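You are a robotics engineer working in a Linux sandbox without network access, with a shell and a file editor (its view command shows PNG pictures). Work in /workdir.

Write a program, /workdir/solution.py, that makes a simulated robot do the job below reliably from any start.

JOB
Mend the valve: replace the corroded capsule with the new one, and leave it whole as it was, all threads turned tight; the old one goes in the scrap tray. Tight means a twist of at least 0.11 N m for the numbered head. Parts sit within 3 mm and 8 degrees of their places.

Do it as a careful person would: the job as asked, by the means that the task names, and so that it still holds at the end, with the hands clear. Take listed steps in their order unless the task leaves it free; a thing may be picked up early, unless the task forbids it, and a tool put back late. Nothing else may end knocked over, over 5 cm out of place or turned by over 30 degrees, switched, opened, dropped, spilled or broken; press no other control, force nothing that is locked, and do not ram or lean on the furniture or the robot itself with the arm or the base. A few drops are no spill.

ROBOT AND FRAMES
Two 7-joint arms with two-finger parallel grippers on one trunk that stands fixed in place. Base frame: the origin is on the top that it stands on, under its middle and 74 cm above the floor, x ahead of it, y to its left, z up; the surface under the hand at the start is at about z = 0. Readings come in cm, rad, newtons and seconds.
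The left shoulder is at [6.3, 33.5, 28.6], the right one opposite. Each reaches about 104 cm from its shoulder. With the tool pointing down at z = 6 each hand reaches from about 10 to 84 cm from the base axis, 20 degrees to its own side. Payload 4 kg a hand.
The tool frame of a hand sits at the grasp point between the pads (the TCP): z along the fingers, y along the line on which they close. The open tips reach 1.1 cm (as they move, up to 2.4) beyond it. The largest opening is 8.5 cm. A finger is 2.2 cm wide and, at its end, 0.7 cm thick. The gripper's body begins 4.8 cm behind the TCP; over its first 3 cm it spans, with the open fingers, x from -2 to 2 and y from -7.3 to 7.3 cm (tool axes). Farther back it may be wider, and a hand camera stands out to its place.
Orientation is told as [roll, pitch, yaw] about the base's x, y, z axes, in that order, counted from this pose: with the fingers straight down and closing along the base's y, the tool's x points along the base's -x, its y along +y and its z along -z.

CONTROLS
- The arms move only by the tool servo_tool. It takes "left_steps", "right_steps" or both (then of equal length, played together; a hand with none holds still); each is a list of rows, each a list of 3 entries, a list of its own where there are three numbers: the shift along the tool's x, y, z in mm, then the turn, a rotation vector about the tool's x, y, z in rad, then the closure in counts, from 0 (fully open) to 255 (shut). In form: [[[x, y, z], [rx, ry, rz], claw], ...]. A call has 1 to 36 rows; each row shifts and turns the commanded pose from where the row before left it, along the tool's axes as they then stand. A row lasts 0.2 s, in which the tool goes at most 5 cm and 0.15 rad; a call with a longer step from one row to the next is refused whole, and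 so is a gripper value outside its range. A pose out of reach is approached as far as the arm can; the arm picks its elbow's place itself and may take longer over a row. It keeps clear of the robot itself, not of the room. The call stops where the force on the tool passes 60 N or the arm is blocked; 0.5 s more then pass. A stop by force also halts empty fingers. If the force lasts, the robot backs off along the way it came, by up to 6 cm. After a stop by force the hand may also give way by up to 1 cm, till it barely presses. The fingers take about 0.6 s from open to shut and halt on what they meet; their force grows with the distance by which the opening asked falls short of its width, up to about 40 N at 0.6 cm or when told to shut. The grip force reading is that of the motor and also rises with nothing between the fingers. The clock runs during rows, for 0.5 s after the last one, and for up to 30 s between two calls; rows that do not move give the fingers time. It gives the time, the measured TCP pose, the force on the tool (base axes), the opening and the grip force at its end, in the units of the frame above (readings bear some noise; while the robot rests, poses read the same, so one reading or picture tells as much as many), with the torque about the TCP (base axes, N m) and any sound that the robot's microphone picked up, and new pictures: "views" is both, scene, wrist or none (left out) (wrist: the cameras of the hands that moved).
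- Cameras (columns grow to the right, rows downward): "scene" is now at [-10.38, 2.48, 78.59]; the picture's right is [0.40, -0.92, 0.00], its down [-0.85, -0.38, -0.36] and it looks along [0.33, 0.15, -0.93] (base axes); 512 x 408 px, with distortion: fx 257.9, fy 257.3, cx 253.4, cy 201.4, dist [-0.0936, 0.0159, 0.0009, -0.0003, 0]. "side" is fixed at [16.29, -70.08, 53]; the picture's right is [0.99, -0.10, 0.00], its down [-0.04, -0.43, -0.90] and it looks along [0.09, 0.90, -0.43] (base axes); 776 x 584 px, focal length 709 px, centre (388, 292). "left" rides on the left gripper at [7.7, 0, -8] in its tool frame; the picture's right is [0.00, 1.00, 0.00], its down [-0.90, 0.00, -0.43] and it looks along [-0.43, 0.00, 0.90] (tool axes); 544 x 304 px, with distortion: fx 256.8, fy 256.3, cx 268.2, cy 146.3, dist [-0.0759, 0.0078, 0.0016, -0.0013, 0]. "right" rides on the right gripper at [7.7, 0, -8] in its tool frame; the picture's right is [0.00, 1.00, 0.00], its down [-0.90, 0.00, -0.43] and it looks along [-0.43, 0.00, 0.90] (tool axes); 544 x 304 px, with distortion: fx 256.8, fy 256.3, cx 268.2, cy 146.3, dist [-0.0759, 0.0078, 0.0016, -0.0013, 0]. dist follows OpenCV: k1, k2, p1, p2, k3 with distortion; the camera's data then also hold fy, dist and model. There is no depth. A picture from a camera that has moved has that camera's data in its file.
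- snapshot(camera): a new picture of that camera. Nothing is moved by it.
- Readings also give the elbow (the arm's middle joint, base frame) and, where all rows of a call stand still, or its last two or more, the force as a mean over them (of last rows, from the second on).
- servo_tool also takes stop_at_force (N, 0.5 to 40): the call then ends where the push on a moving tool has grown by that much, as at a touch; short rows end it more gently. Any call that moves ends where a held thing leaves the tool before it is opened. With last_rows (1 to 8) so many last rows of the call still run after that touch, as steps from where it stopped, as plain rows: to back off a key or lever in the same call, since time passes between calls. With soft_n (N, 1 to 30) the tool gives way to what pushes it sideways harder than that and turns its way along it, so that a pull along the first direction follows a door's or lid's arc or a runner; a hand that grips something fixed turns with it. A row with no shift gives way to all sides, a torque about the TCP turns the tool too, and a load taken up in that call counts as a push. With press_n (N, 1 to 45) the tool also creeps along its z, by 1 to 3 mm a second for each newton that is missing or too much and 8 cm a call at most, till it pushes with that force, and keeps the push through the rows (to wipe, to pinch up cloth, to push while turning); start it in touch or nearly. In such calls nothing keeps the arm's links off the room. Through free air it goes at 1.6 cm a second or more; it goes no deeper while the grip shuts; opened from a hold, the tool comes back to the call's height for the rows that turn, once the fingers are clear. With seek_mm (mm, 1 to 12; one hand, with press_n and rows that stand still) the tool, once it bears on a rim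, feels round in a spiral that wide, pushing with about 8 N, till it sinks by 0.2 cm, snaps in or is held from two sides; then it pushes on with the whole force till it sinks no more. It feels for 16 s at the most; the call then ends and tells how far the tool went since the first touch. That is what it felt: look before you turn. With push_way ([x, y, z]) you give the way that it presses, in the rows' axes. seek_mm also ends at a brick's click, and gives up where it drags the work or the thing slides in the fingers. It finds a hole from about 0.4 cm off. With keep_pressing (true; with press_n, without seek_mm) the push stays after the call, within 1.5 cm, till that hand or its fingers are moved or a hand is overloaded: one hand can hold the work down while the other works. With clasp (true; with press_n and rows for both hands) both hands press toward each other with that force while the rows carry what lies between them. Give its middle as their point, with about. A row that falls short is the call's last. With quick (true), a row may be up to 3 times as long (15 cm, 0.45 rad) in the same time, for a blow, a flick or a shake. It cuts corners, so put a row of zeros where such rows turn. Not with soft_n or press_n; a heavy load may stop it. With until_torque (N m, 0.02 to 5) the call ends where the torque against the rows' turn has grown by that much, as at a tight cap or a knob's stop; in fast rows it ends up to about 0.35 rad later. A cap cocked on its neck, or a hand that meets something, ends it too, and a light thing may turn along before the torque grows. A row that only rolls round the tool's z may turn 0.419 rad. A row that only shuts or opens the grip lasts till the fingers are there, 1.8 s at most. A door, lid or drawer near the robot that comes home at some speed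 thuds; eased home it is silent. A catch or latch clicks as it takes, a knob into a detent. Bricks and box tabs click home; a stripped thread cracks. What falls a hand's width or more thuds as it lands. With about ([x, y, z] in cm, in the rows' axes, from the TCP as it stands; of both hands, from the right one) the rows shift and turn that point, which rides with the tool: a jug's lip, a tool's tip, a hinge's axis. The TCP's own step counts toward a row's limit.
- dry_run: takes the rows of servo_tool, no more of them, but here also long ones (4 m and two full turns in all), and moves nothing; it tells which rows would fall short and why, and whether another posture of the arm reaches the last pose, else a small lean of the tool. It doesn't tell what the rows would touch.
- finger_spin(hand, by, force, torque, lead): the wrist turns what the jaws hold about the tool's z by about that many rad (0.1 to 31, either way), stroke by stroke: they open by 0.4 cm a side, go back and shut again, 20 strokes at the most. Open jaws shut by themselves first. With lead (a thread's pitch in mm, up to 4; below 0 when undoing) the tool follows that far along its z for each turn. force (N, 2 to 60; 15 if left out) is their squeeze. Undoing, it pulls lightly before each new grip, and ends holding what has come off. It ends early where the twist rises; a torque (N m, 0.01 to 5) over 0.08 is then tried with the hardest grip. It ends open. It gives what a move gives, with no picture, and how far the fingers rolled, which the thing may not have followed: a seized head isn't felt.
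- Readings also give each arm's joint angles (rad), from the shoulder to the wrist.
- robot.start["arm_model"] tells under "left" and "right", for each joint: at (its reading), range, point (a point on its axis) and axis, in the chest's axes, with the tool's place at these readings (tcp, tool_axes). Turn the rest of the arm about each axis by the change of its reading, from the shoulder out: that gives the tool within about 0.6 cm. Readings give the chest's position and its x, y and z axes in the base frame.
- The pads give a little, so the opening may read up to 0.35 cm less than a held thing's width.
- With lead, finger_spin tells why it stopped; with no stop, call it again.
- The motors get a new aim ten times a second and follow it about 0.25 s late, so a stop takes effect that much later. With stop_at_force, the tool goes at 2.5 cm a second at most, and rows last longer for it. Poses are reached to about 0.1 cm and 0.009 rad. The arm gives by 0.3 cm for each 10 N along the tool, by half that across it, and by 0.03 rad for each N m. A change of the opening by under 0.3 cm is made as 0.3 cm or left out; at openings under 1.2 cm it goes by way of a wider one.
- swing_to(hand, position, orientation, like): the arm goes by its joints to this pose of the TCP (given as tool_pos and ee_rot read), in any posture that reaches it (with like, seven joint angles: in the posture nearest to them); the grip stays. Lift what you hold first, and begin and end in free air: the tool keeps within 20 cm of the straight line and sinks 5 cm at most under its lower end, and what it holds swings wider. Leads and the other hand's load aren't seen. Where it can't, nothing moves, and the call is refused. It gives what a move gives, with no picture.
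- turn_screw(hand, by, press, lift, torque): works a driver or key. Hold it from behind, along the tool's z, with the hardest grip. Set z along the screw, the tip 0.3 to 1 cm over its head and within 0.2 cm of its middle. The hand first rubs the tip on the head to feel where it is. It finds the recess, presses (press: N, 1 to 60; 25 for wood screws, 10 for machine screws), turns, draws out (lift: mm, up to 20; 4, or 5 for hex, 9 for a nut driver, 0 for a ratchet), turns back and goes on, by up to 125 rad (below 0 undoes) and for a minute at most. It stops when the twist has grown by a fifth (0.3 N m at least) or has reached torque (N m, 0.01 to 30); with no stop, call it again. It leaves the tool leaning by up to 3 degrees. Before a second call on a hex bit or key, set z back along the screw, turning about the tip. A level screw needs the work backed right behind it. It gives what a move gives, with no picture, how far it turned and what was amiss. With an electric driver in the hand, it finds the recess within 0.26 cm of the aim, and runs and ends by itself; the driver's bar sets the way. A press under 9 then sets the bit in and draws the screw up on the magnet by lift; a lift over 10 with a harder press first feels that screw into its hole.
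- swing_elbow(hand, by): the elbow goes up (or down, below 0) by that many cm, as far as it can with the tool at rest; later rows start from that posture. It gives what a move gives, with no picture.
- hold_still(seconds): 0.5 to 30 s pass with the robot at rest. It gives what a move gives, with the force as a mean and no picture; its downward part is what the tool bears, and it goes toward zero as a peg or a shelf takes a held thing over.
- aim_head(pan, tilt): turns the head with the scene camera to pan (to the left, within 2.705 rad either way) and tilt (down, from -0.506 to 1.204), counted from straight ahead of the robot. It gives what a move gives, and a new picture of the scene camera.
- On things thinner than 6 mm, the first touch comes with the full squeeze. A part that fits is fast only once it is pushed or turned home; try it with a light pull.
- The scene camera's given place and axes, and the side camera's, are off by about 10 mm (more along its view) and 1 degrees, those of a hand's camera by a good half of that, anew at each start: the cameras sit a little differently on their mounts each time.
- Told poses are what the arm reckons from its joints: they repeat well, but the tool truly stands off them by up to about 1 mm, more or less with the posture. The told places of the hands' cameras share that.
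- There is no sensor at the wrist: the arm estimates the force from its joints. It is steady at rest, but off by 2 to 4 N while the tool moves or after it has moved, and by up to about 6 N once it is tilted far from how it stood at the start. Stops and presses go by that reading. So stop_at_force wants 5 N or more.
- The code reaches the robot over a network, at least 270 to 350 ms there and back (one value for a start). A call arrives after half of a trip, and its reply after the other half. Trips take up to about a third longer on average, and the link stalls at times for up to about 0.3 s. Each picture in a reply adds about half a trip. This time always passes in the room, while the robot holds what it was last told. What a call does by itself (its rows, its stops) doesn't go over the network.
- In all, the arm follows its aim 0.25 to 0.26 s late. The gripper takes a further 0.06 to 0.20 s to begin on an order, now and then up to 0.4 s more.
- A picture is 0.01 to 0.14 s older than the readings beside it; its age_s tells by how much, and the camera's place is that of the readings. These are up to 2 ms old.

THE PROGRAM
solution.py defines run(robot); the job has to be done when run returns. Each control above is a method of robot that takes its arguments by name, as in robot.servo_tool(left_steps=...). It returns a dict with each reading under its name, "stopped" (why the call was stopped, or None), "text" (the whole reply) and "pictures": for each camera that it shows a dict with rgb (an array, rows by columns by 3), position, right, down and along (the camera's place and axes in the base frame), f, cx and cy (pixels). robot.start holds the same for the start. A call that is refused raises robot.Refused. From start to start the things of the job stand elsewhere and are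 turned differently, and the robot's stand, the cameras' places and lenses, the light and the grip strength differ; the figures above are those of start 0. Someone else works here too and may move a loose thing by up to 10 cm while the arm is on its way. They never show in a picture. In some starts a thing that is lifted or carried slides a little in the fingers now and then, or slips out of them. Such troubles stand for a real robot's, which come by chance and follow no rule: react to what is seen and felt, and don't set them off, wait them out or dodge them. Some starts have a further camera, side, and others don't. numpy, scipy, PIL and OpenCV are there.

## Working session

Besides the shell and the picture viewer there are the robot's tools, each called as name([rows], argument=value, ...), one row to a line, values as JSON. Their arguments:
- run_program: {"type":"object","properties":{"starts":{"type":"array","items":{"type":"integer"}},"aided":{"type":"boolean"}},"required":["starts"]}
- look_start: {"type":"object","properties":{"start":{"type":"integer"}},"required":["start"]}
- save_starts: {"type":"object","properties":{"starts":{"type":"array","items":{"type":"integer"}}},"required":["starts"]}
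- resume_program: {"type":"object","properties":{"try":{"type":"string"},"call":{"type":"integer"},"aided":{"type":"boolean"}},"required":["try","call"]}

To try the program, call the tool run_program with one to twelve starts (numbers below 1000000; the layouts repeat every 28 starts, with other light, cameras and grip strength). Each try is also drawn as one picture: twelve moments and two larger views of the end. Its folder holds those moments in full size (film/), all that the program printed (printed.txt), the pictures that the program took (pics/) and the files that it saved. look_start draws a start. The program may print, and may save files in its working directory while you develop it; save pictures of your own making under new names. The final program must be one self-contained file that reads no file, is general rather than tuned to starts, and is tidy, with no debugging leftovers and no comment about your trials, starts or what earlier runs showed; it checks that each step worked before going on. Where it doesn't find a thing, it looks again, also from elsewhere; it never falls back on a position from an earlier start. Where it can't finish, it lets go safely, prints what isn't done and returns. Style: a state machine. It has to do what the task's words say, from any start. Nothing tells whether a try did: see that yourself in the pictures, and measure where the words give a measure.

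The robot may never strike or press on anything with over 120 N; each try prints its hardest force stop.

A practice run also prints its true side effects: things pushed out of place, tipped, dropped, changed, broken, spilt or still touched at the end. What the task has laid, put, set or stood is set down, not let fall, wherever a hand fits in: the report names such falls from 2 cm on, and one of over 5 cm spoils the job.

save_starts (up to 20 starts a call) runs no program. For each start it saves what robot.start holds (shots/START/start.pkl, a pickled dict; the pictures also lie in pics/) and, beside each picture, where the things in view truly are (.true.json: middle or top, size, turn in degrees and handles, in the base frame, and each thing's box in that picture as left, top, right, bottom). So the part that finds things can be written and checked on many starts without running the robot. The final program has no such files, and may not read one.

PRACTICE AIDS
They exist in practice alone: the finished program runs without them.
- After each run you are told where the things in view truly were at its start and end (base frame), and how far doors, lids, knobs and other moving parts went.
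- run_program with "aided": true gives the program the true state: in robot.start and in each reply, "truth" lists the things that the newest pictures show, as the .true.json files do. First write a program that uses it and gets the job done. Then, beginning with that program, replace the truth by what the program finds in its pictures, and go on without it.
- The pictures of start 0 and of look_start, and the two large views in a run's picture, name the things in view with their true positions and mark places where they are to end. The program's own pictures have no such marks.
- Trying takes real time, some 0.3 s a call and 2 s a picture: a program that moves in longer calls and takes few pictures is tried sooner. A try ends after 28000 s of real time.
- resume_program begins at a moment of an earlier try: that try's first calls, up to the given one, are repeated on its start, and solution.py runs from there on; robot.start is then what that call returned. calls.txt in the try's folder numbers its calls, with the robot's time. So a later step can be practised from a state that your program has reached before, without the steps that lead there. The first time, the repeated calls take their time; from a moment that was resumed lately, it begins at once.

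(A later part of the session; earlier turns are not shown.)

View /workdir/v/guard_offers.png

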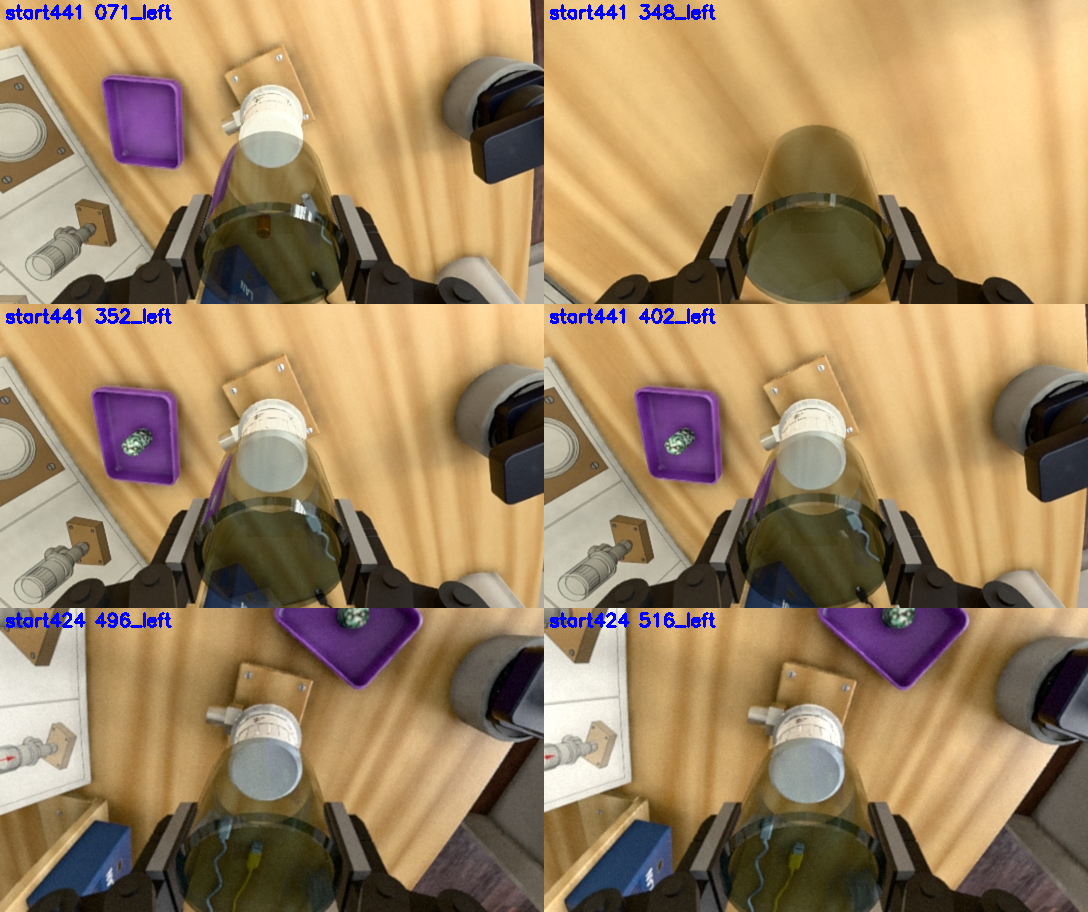

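View /workdir/v/rest_a.png

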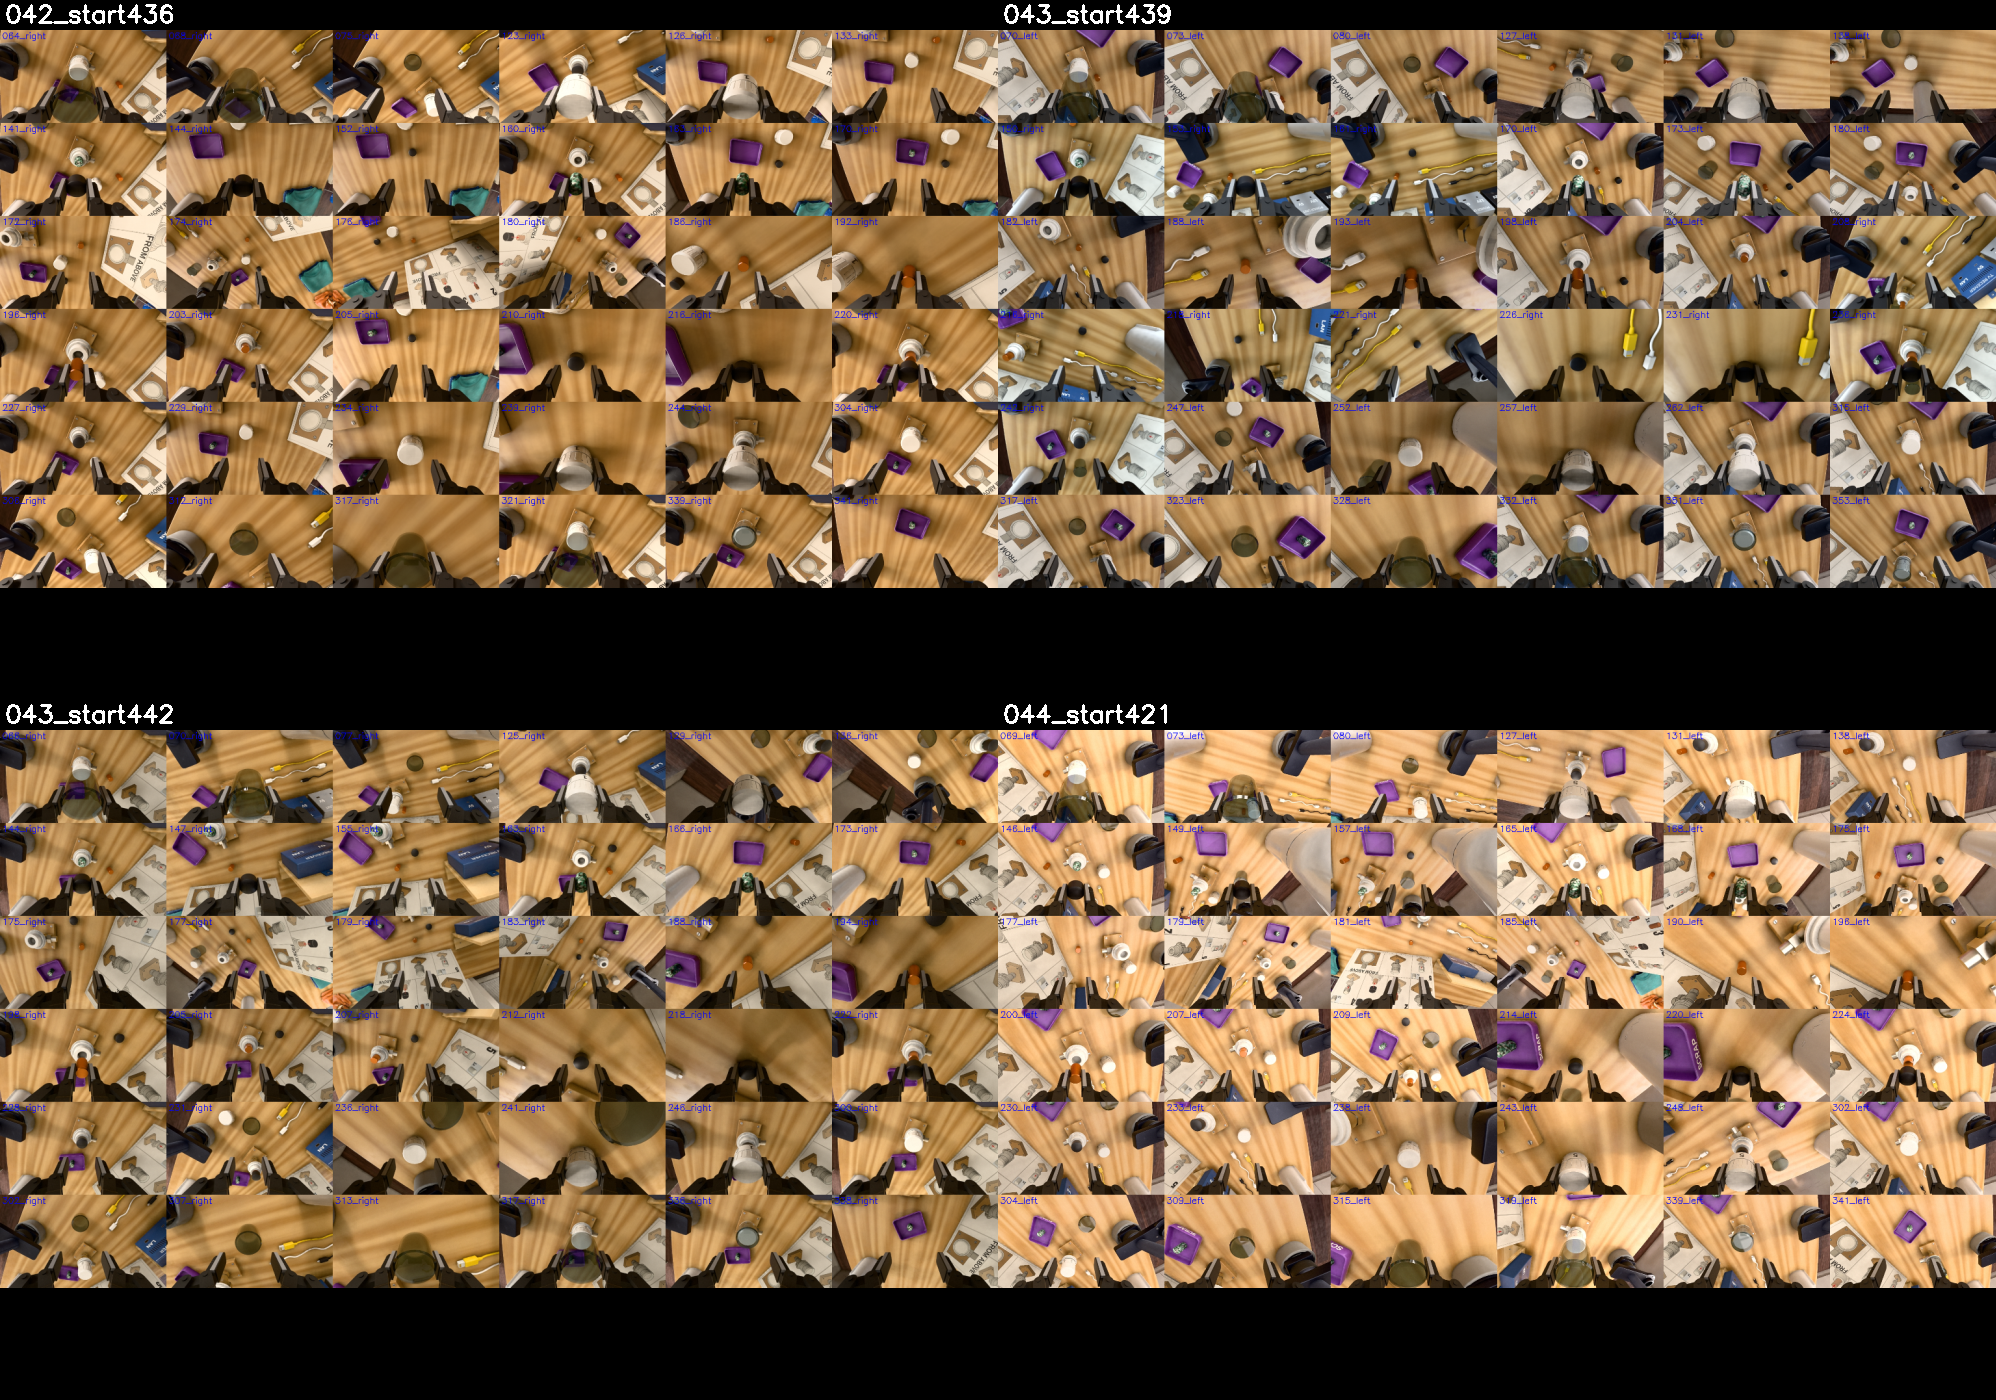

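View /workdir/v/rest_b.png

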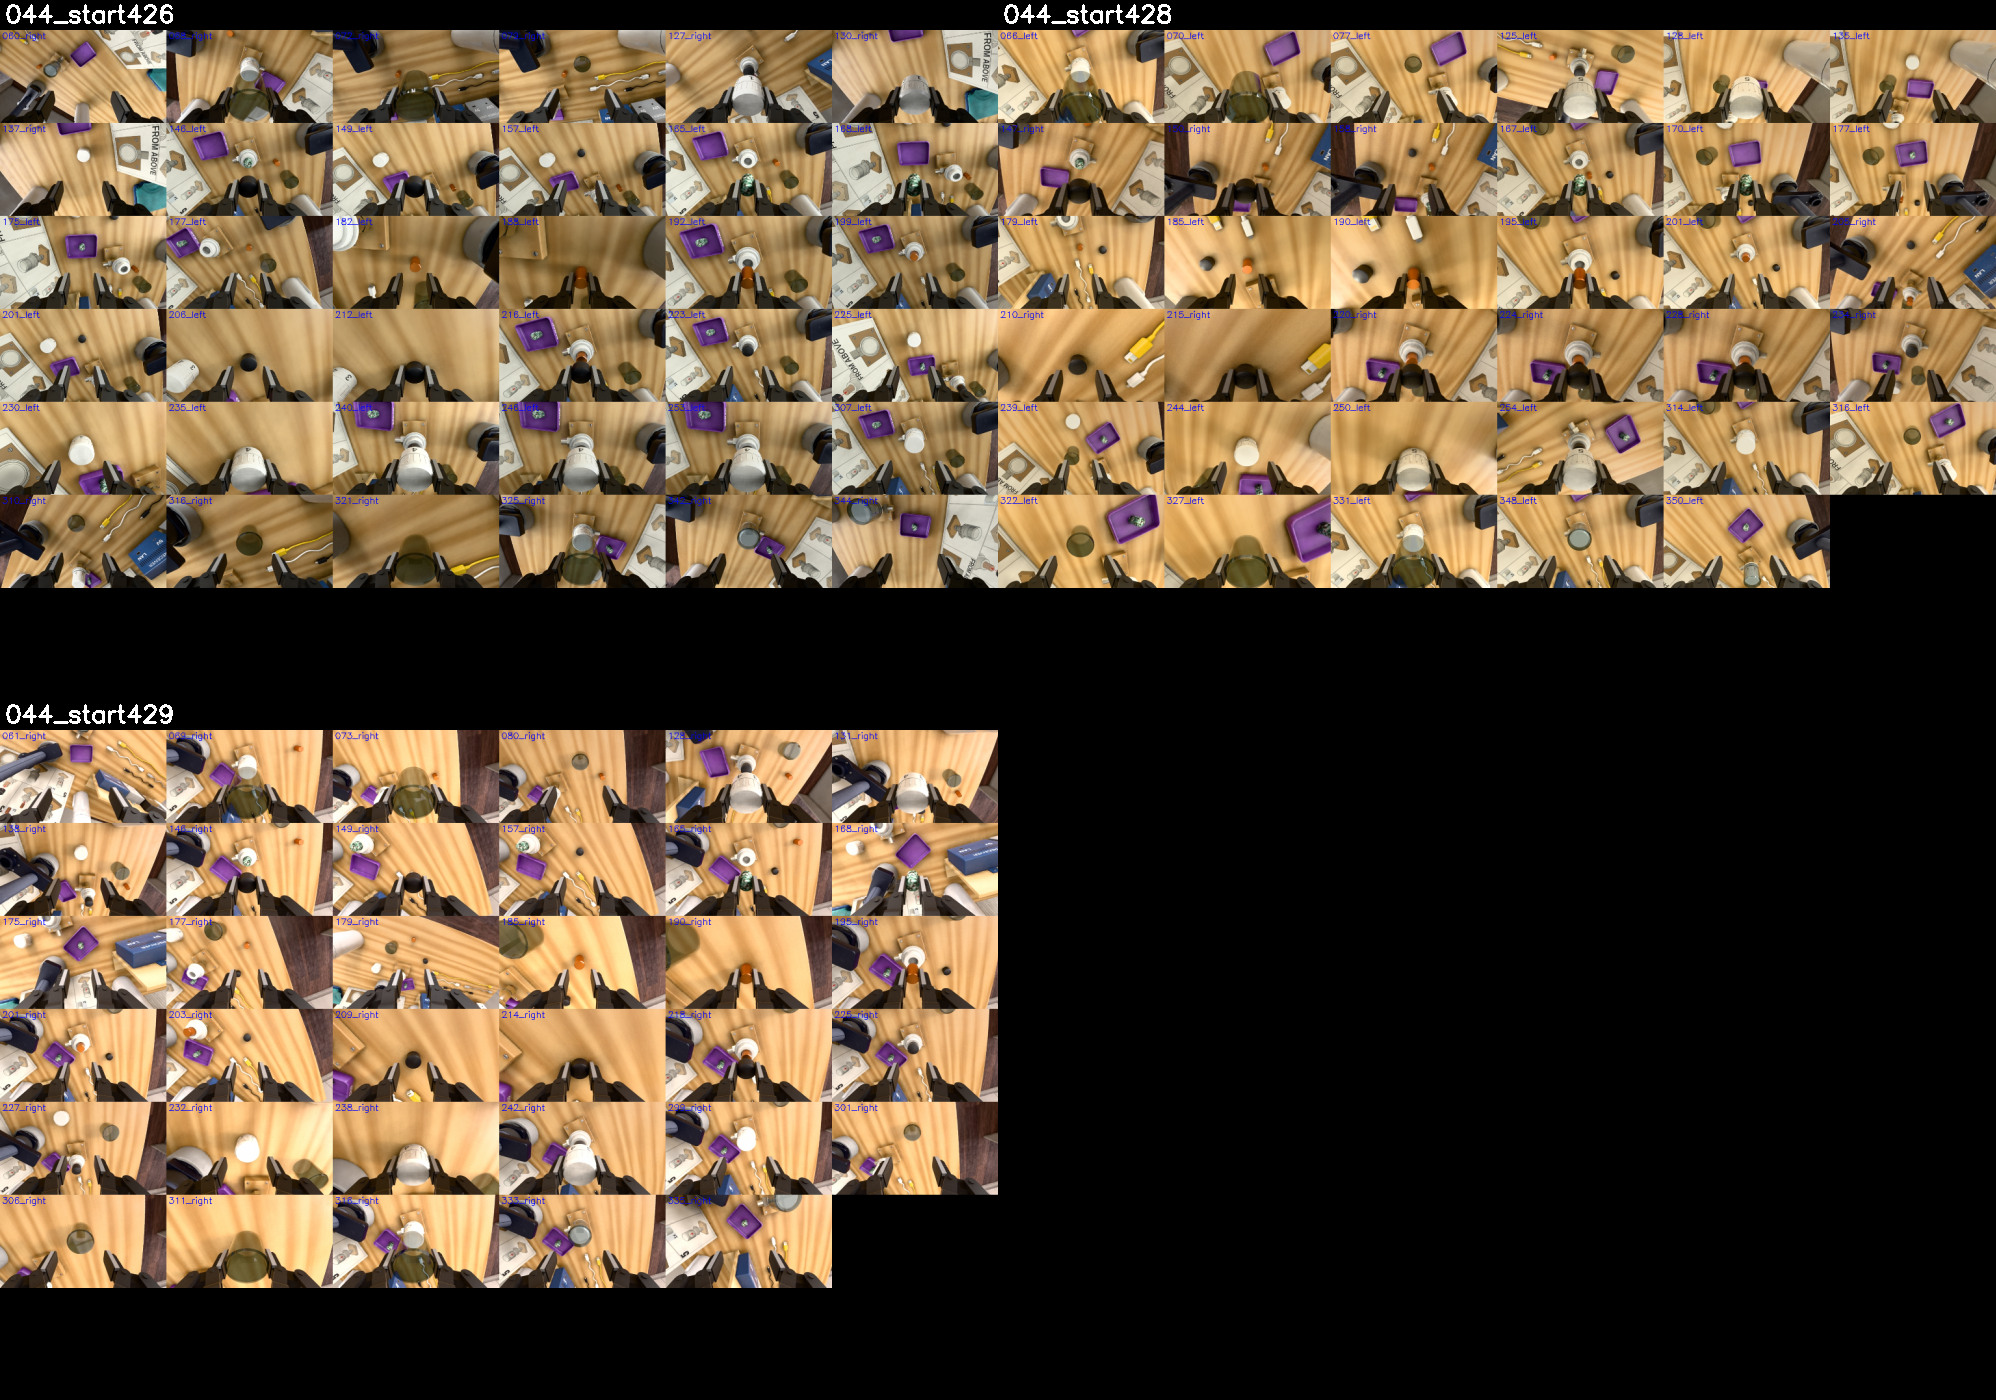

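```bash
cd /workdir && sed -n 776,790p solution.py; sed -n 484,513p solution.py; cat dev/hook.py; cat dev/spy.py
```

```text
MENDED = [NEW, CUP, HEAD, GUARD]
WRISTS = np.linspace(-2.2, 2.2, 23)
PITCHES = np.r_[-0.56, np.arange(-5, 13) / 10]
STROKE = 1.4
TIGHT = 0.22
SNAG = 12.0
MOST_VISITS = 20
# Sideways shifts, in the tool's axes, with which a part is offered to its seat.
OFFERS = np.vstack([np.zeros(3), 0.16 * level(np.pi / 3 * np.array([0, 2, 4, 1, 3, 5])),
                    0.3 * level(np.arange(10) * np.pi * 3 / 5)])


class State(Enum):
    SURVEY = auto()     # find the valve, the tray and the new capsule, and set the cameras right
    def follow(self, poses, step=4.0, angle=0.13, **limits):
        """Go through the poses. Returns False if the arm was stopped on the way."""
        rows, start = self.rows(poses, step, angle), self.goal
        for first in range(0, len(rows), 36):
            self.read(self.robot.servo_tool(**{f"{self.side}_steps": rows[first:first + 36]}, **limits))
            arrived = not self.reply["stopped"] and "out of reach" not in self.reply["text"]
            if not arrived:
                break
        position, rotation = poses[-1]
        if arrived:
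            trust = 0.3 if np.linalg.norm(self.force) < 4 else 0.0
            error = Rotation.from_matrix(rotation.T @ self.rotation).as_rotvec()
            self.goal = position + trust * (self.position - position)
            self.goal_rotation = rotation @ turn(trust * error)
        elif "stop_at_force" in limits and np.allclose(rotation, self.goal_rotation, atol=0.03):
            way = unit(position - start)
            self.goal, self.goal_rotation = start + way * ((self.position - start) @ way), rotation
        else:
            self.goal, self.goal_rotation = self.position, self.rotation
        if "left the tool" in (self.reply["stopped"] or ""):
            raise Slipped()
        return arrived

    def move(self, position, rotation=None, **options):
        return self.follow([(position, self.goal_rotation if rotation is None else rotation)], **options)

    def feel(self, position, rotation=None, force=TOUCH, step=0.25):
        """Move slowly; returns False if something was touched before the end."""
        return self.move(position, rotation, step=step, stop_at_force=force)

np.set_printoptions(suppress=True, linewidth=200)
import time as _time, traceback as _tb
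def _tp(part):
    t = TR.get(TN[part]); return None if t is None else np.array(t['centre'], float)
def _wrap(cls, name, after):
    f = getattr(cls, name)
    def g(self, *a, **k):
        t0 = _time.process_time(); r = f(self, *a, **k); after(self, r, *a, **k); return r
    setattr(cls, name, g)
def _state(name):
    f = getattr(Job, name)
    def g(self):
        log('==', self.robot.n, name.upper(), self.part.name if self.part else '', self.arm.side, self.arm.reply.get('clock'))
        PATH.append(name[:4] + (':' + self.part.name.split()[0][:3] if self.part and name in ('recover', 'find', 'search') else ''))
        return f(self)
    setattr(Job, name, g)
PATH = []
for _s in State:
    if _s is not State.DONE: _state(_s.name.lower())
def _a(self, r, views, part, around, radius, *f):
    t = _tp(part); s, r = r
    if radius == 30 and len(views) == 1: return
    log('   sight', part.name.split()[0], len(views), radius, float(s), None if r is None else np.r_[r.centre, r.axis], 'err', None if r is None or t is None else r.centre - t, 'tilt', TR.get(TN[part], {}).get('tilt'))
_wrap(Bench, 'sight', _a)
def _a(self, r, *a):
    t = _tp(self.part)
    log('   held', self.held.centre, self.held.axis, 'err', None if t is None else (self.held_pose().centre - t) @ self.arm.rotation)
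_wrap(Job, 'measure_held', _a)
_wrap(Job, 'set_camera_right', lambda self, r, around: log('   cal', self.arm.side, self.arm.mount, self.arm.valve, None if self.arm.valve is None or _tp(GUARD) is None else (self.arm.valve - _tp(GUARD))[:2]))
_wrap(Bench, 'on_valve', lambda self, r, view, part: log('   on_valve', part.name, r))
def _a(self, r, options, least):
    log('   plan', least, None if r is None else np.r_[r.position, self.arm.wrist_at(r.position, r.rotation), np.arctan2(r.rotation[2, 0], -r.rotation[2, 2]), self.arm.droop(r.position, r.rotation), r.gauge, r.play, r.cost, self.bench.hand_room([r], self.part)], 'call', self.robot.n)
_wrap(Job, 'best_grasp', _a)
_rel = Job.release
def _release(self):
    m = self.arm.moment[2]; h = self.held; foot = self.held_pose().centre - [0, 0, self.part.height/2] if h else None
    _rel(self)
    if h: log('   release', foot, 'twist', m - self.arm.moment[2], 'wrist', self.arm.wrist)
Job.release = _release
def run(robot):
    robot = Spy(robot)
    global JOB; JOB = Job(robot)
    try: JOB.run()
    except Exception: print(_tb.format_exc()[-900:])
    log('END', robot.last.get('clock'), _time.process_time())
    print(' '.join(PATH).replace('choo ', ''))


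# ======== development only
import json as _json
_LOG = open('log.txt', 'w'); _REC = open('rec.jsonl', 'w'); TR = {}; _SEEN = {}
def log(*a): print(*[np.round(x, 2) if isinstance(x, (np.ndarray, float)) else x for x in a], file=_LOG, flush=True)
def C(n): return np.array(TR[n].get('centre', TR[n].get('top')), float)
TN = {GUARD: 'tamper guard', HEAD: 'numbered head', CUP: 'pressure cup', OLD: 'corroded capsule', NEW: 'capsule'}
class Spy:
    def __init__(s, robot):
        s.r = robot; s.start = robot.start; s.Refused = robot.Refused; s.n = 0; s.last = {}; s.note('start', {}, robot.start)
    def note(s, name, k, o):
        s.last.update({a: b for a, b in o.items() if a.startswith(('left_', 'right_'))})
        for cam, pc in (o.get('pictures') or {}).items():
            _REC.write(_json.dumps(dict(cam=cam, position=list(map(float, pc['position'])), clock=o.get('clock'), truth=o.get('truth'), **s.last))+'\n'); _REC.flush()
        for t in o.get('truth') or []:
            TR[t['name']] = t
            if not any(w in t['name'] for w in ('lead', 'shirt', 'leaflet', 'cloth')) and t['name'] != 'scrap':
                key = (t.get('centre', t.get('top')), t.get('yaw'), t.get('tilt'))
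                if _SEEN.get(t['name']) != key: _SEEN[t['name']] = key; log('      T', s.n, t['name'], *key)
        if name in ('swing_to', 'swing_elbow'):
            n = k['hand']; log('   SW', s.n, name, n[0], o['clock'], o[n+'_tool_pos'], o[n+'_elbow'], o[n+'_joint angles'], o['stopped'] or '')
        if name == 'servo_tool':
            n = 'left' if 'left_steps' in k else 'right'
            if o[n+'_elbow'][2] < 45 or abs(o[n+'_joint angles'][4]) > 2: log('   POSTURE', s.n, n[0], o[n+'_tool_pos'], o[n+'_ee_rot'], o[n+'_elbow'], o[n+'_joint angles'])
            n = 'left' if 'left_steps' in k else 'right'
            extra = [l[:150] for l in o['text'].split('\n') if not l.startswith(('left_', 'right_', 'chest', 'head pan', 'clock', 'right joints', 'left joints')) and l != o['stopped']]
            if extra or o['stopped'] or VERBOSE:
                log('   #', s.n, n[0], o['clock'], o[n+'_tool_pos'], o[n+'_ee_rot'], 'F', o[n+'_contact_force'], 'Mz', o[n+'_moment'][2], 'w', o[n+'_gripper_width'], (o['stopped'] or '').replace('the force on the tool changed by as much as was asked', 'TOUCH').split(';')[0][:110], extra or '')
    def __getattr__(s, name):
        def call(**k):
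            o = getattr(s.r, name)(**k); s.n += 1; s.note(name, k, o)
            return o
        return call
VERBOSE = False
```

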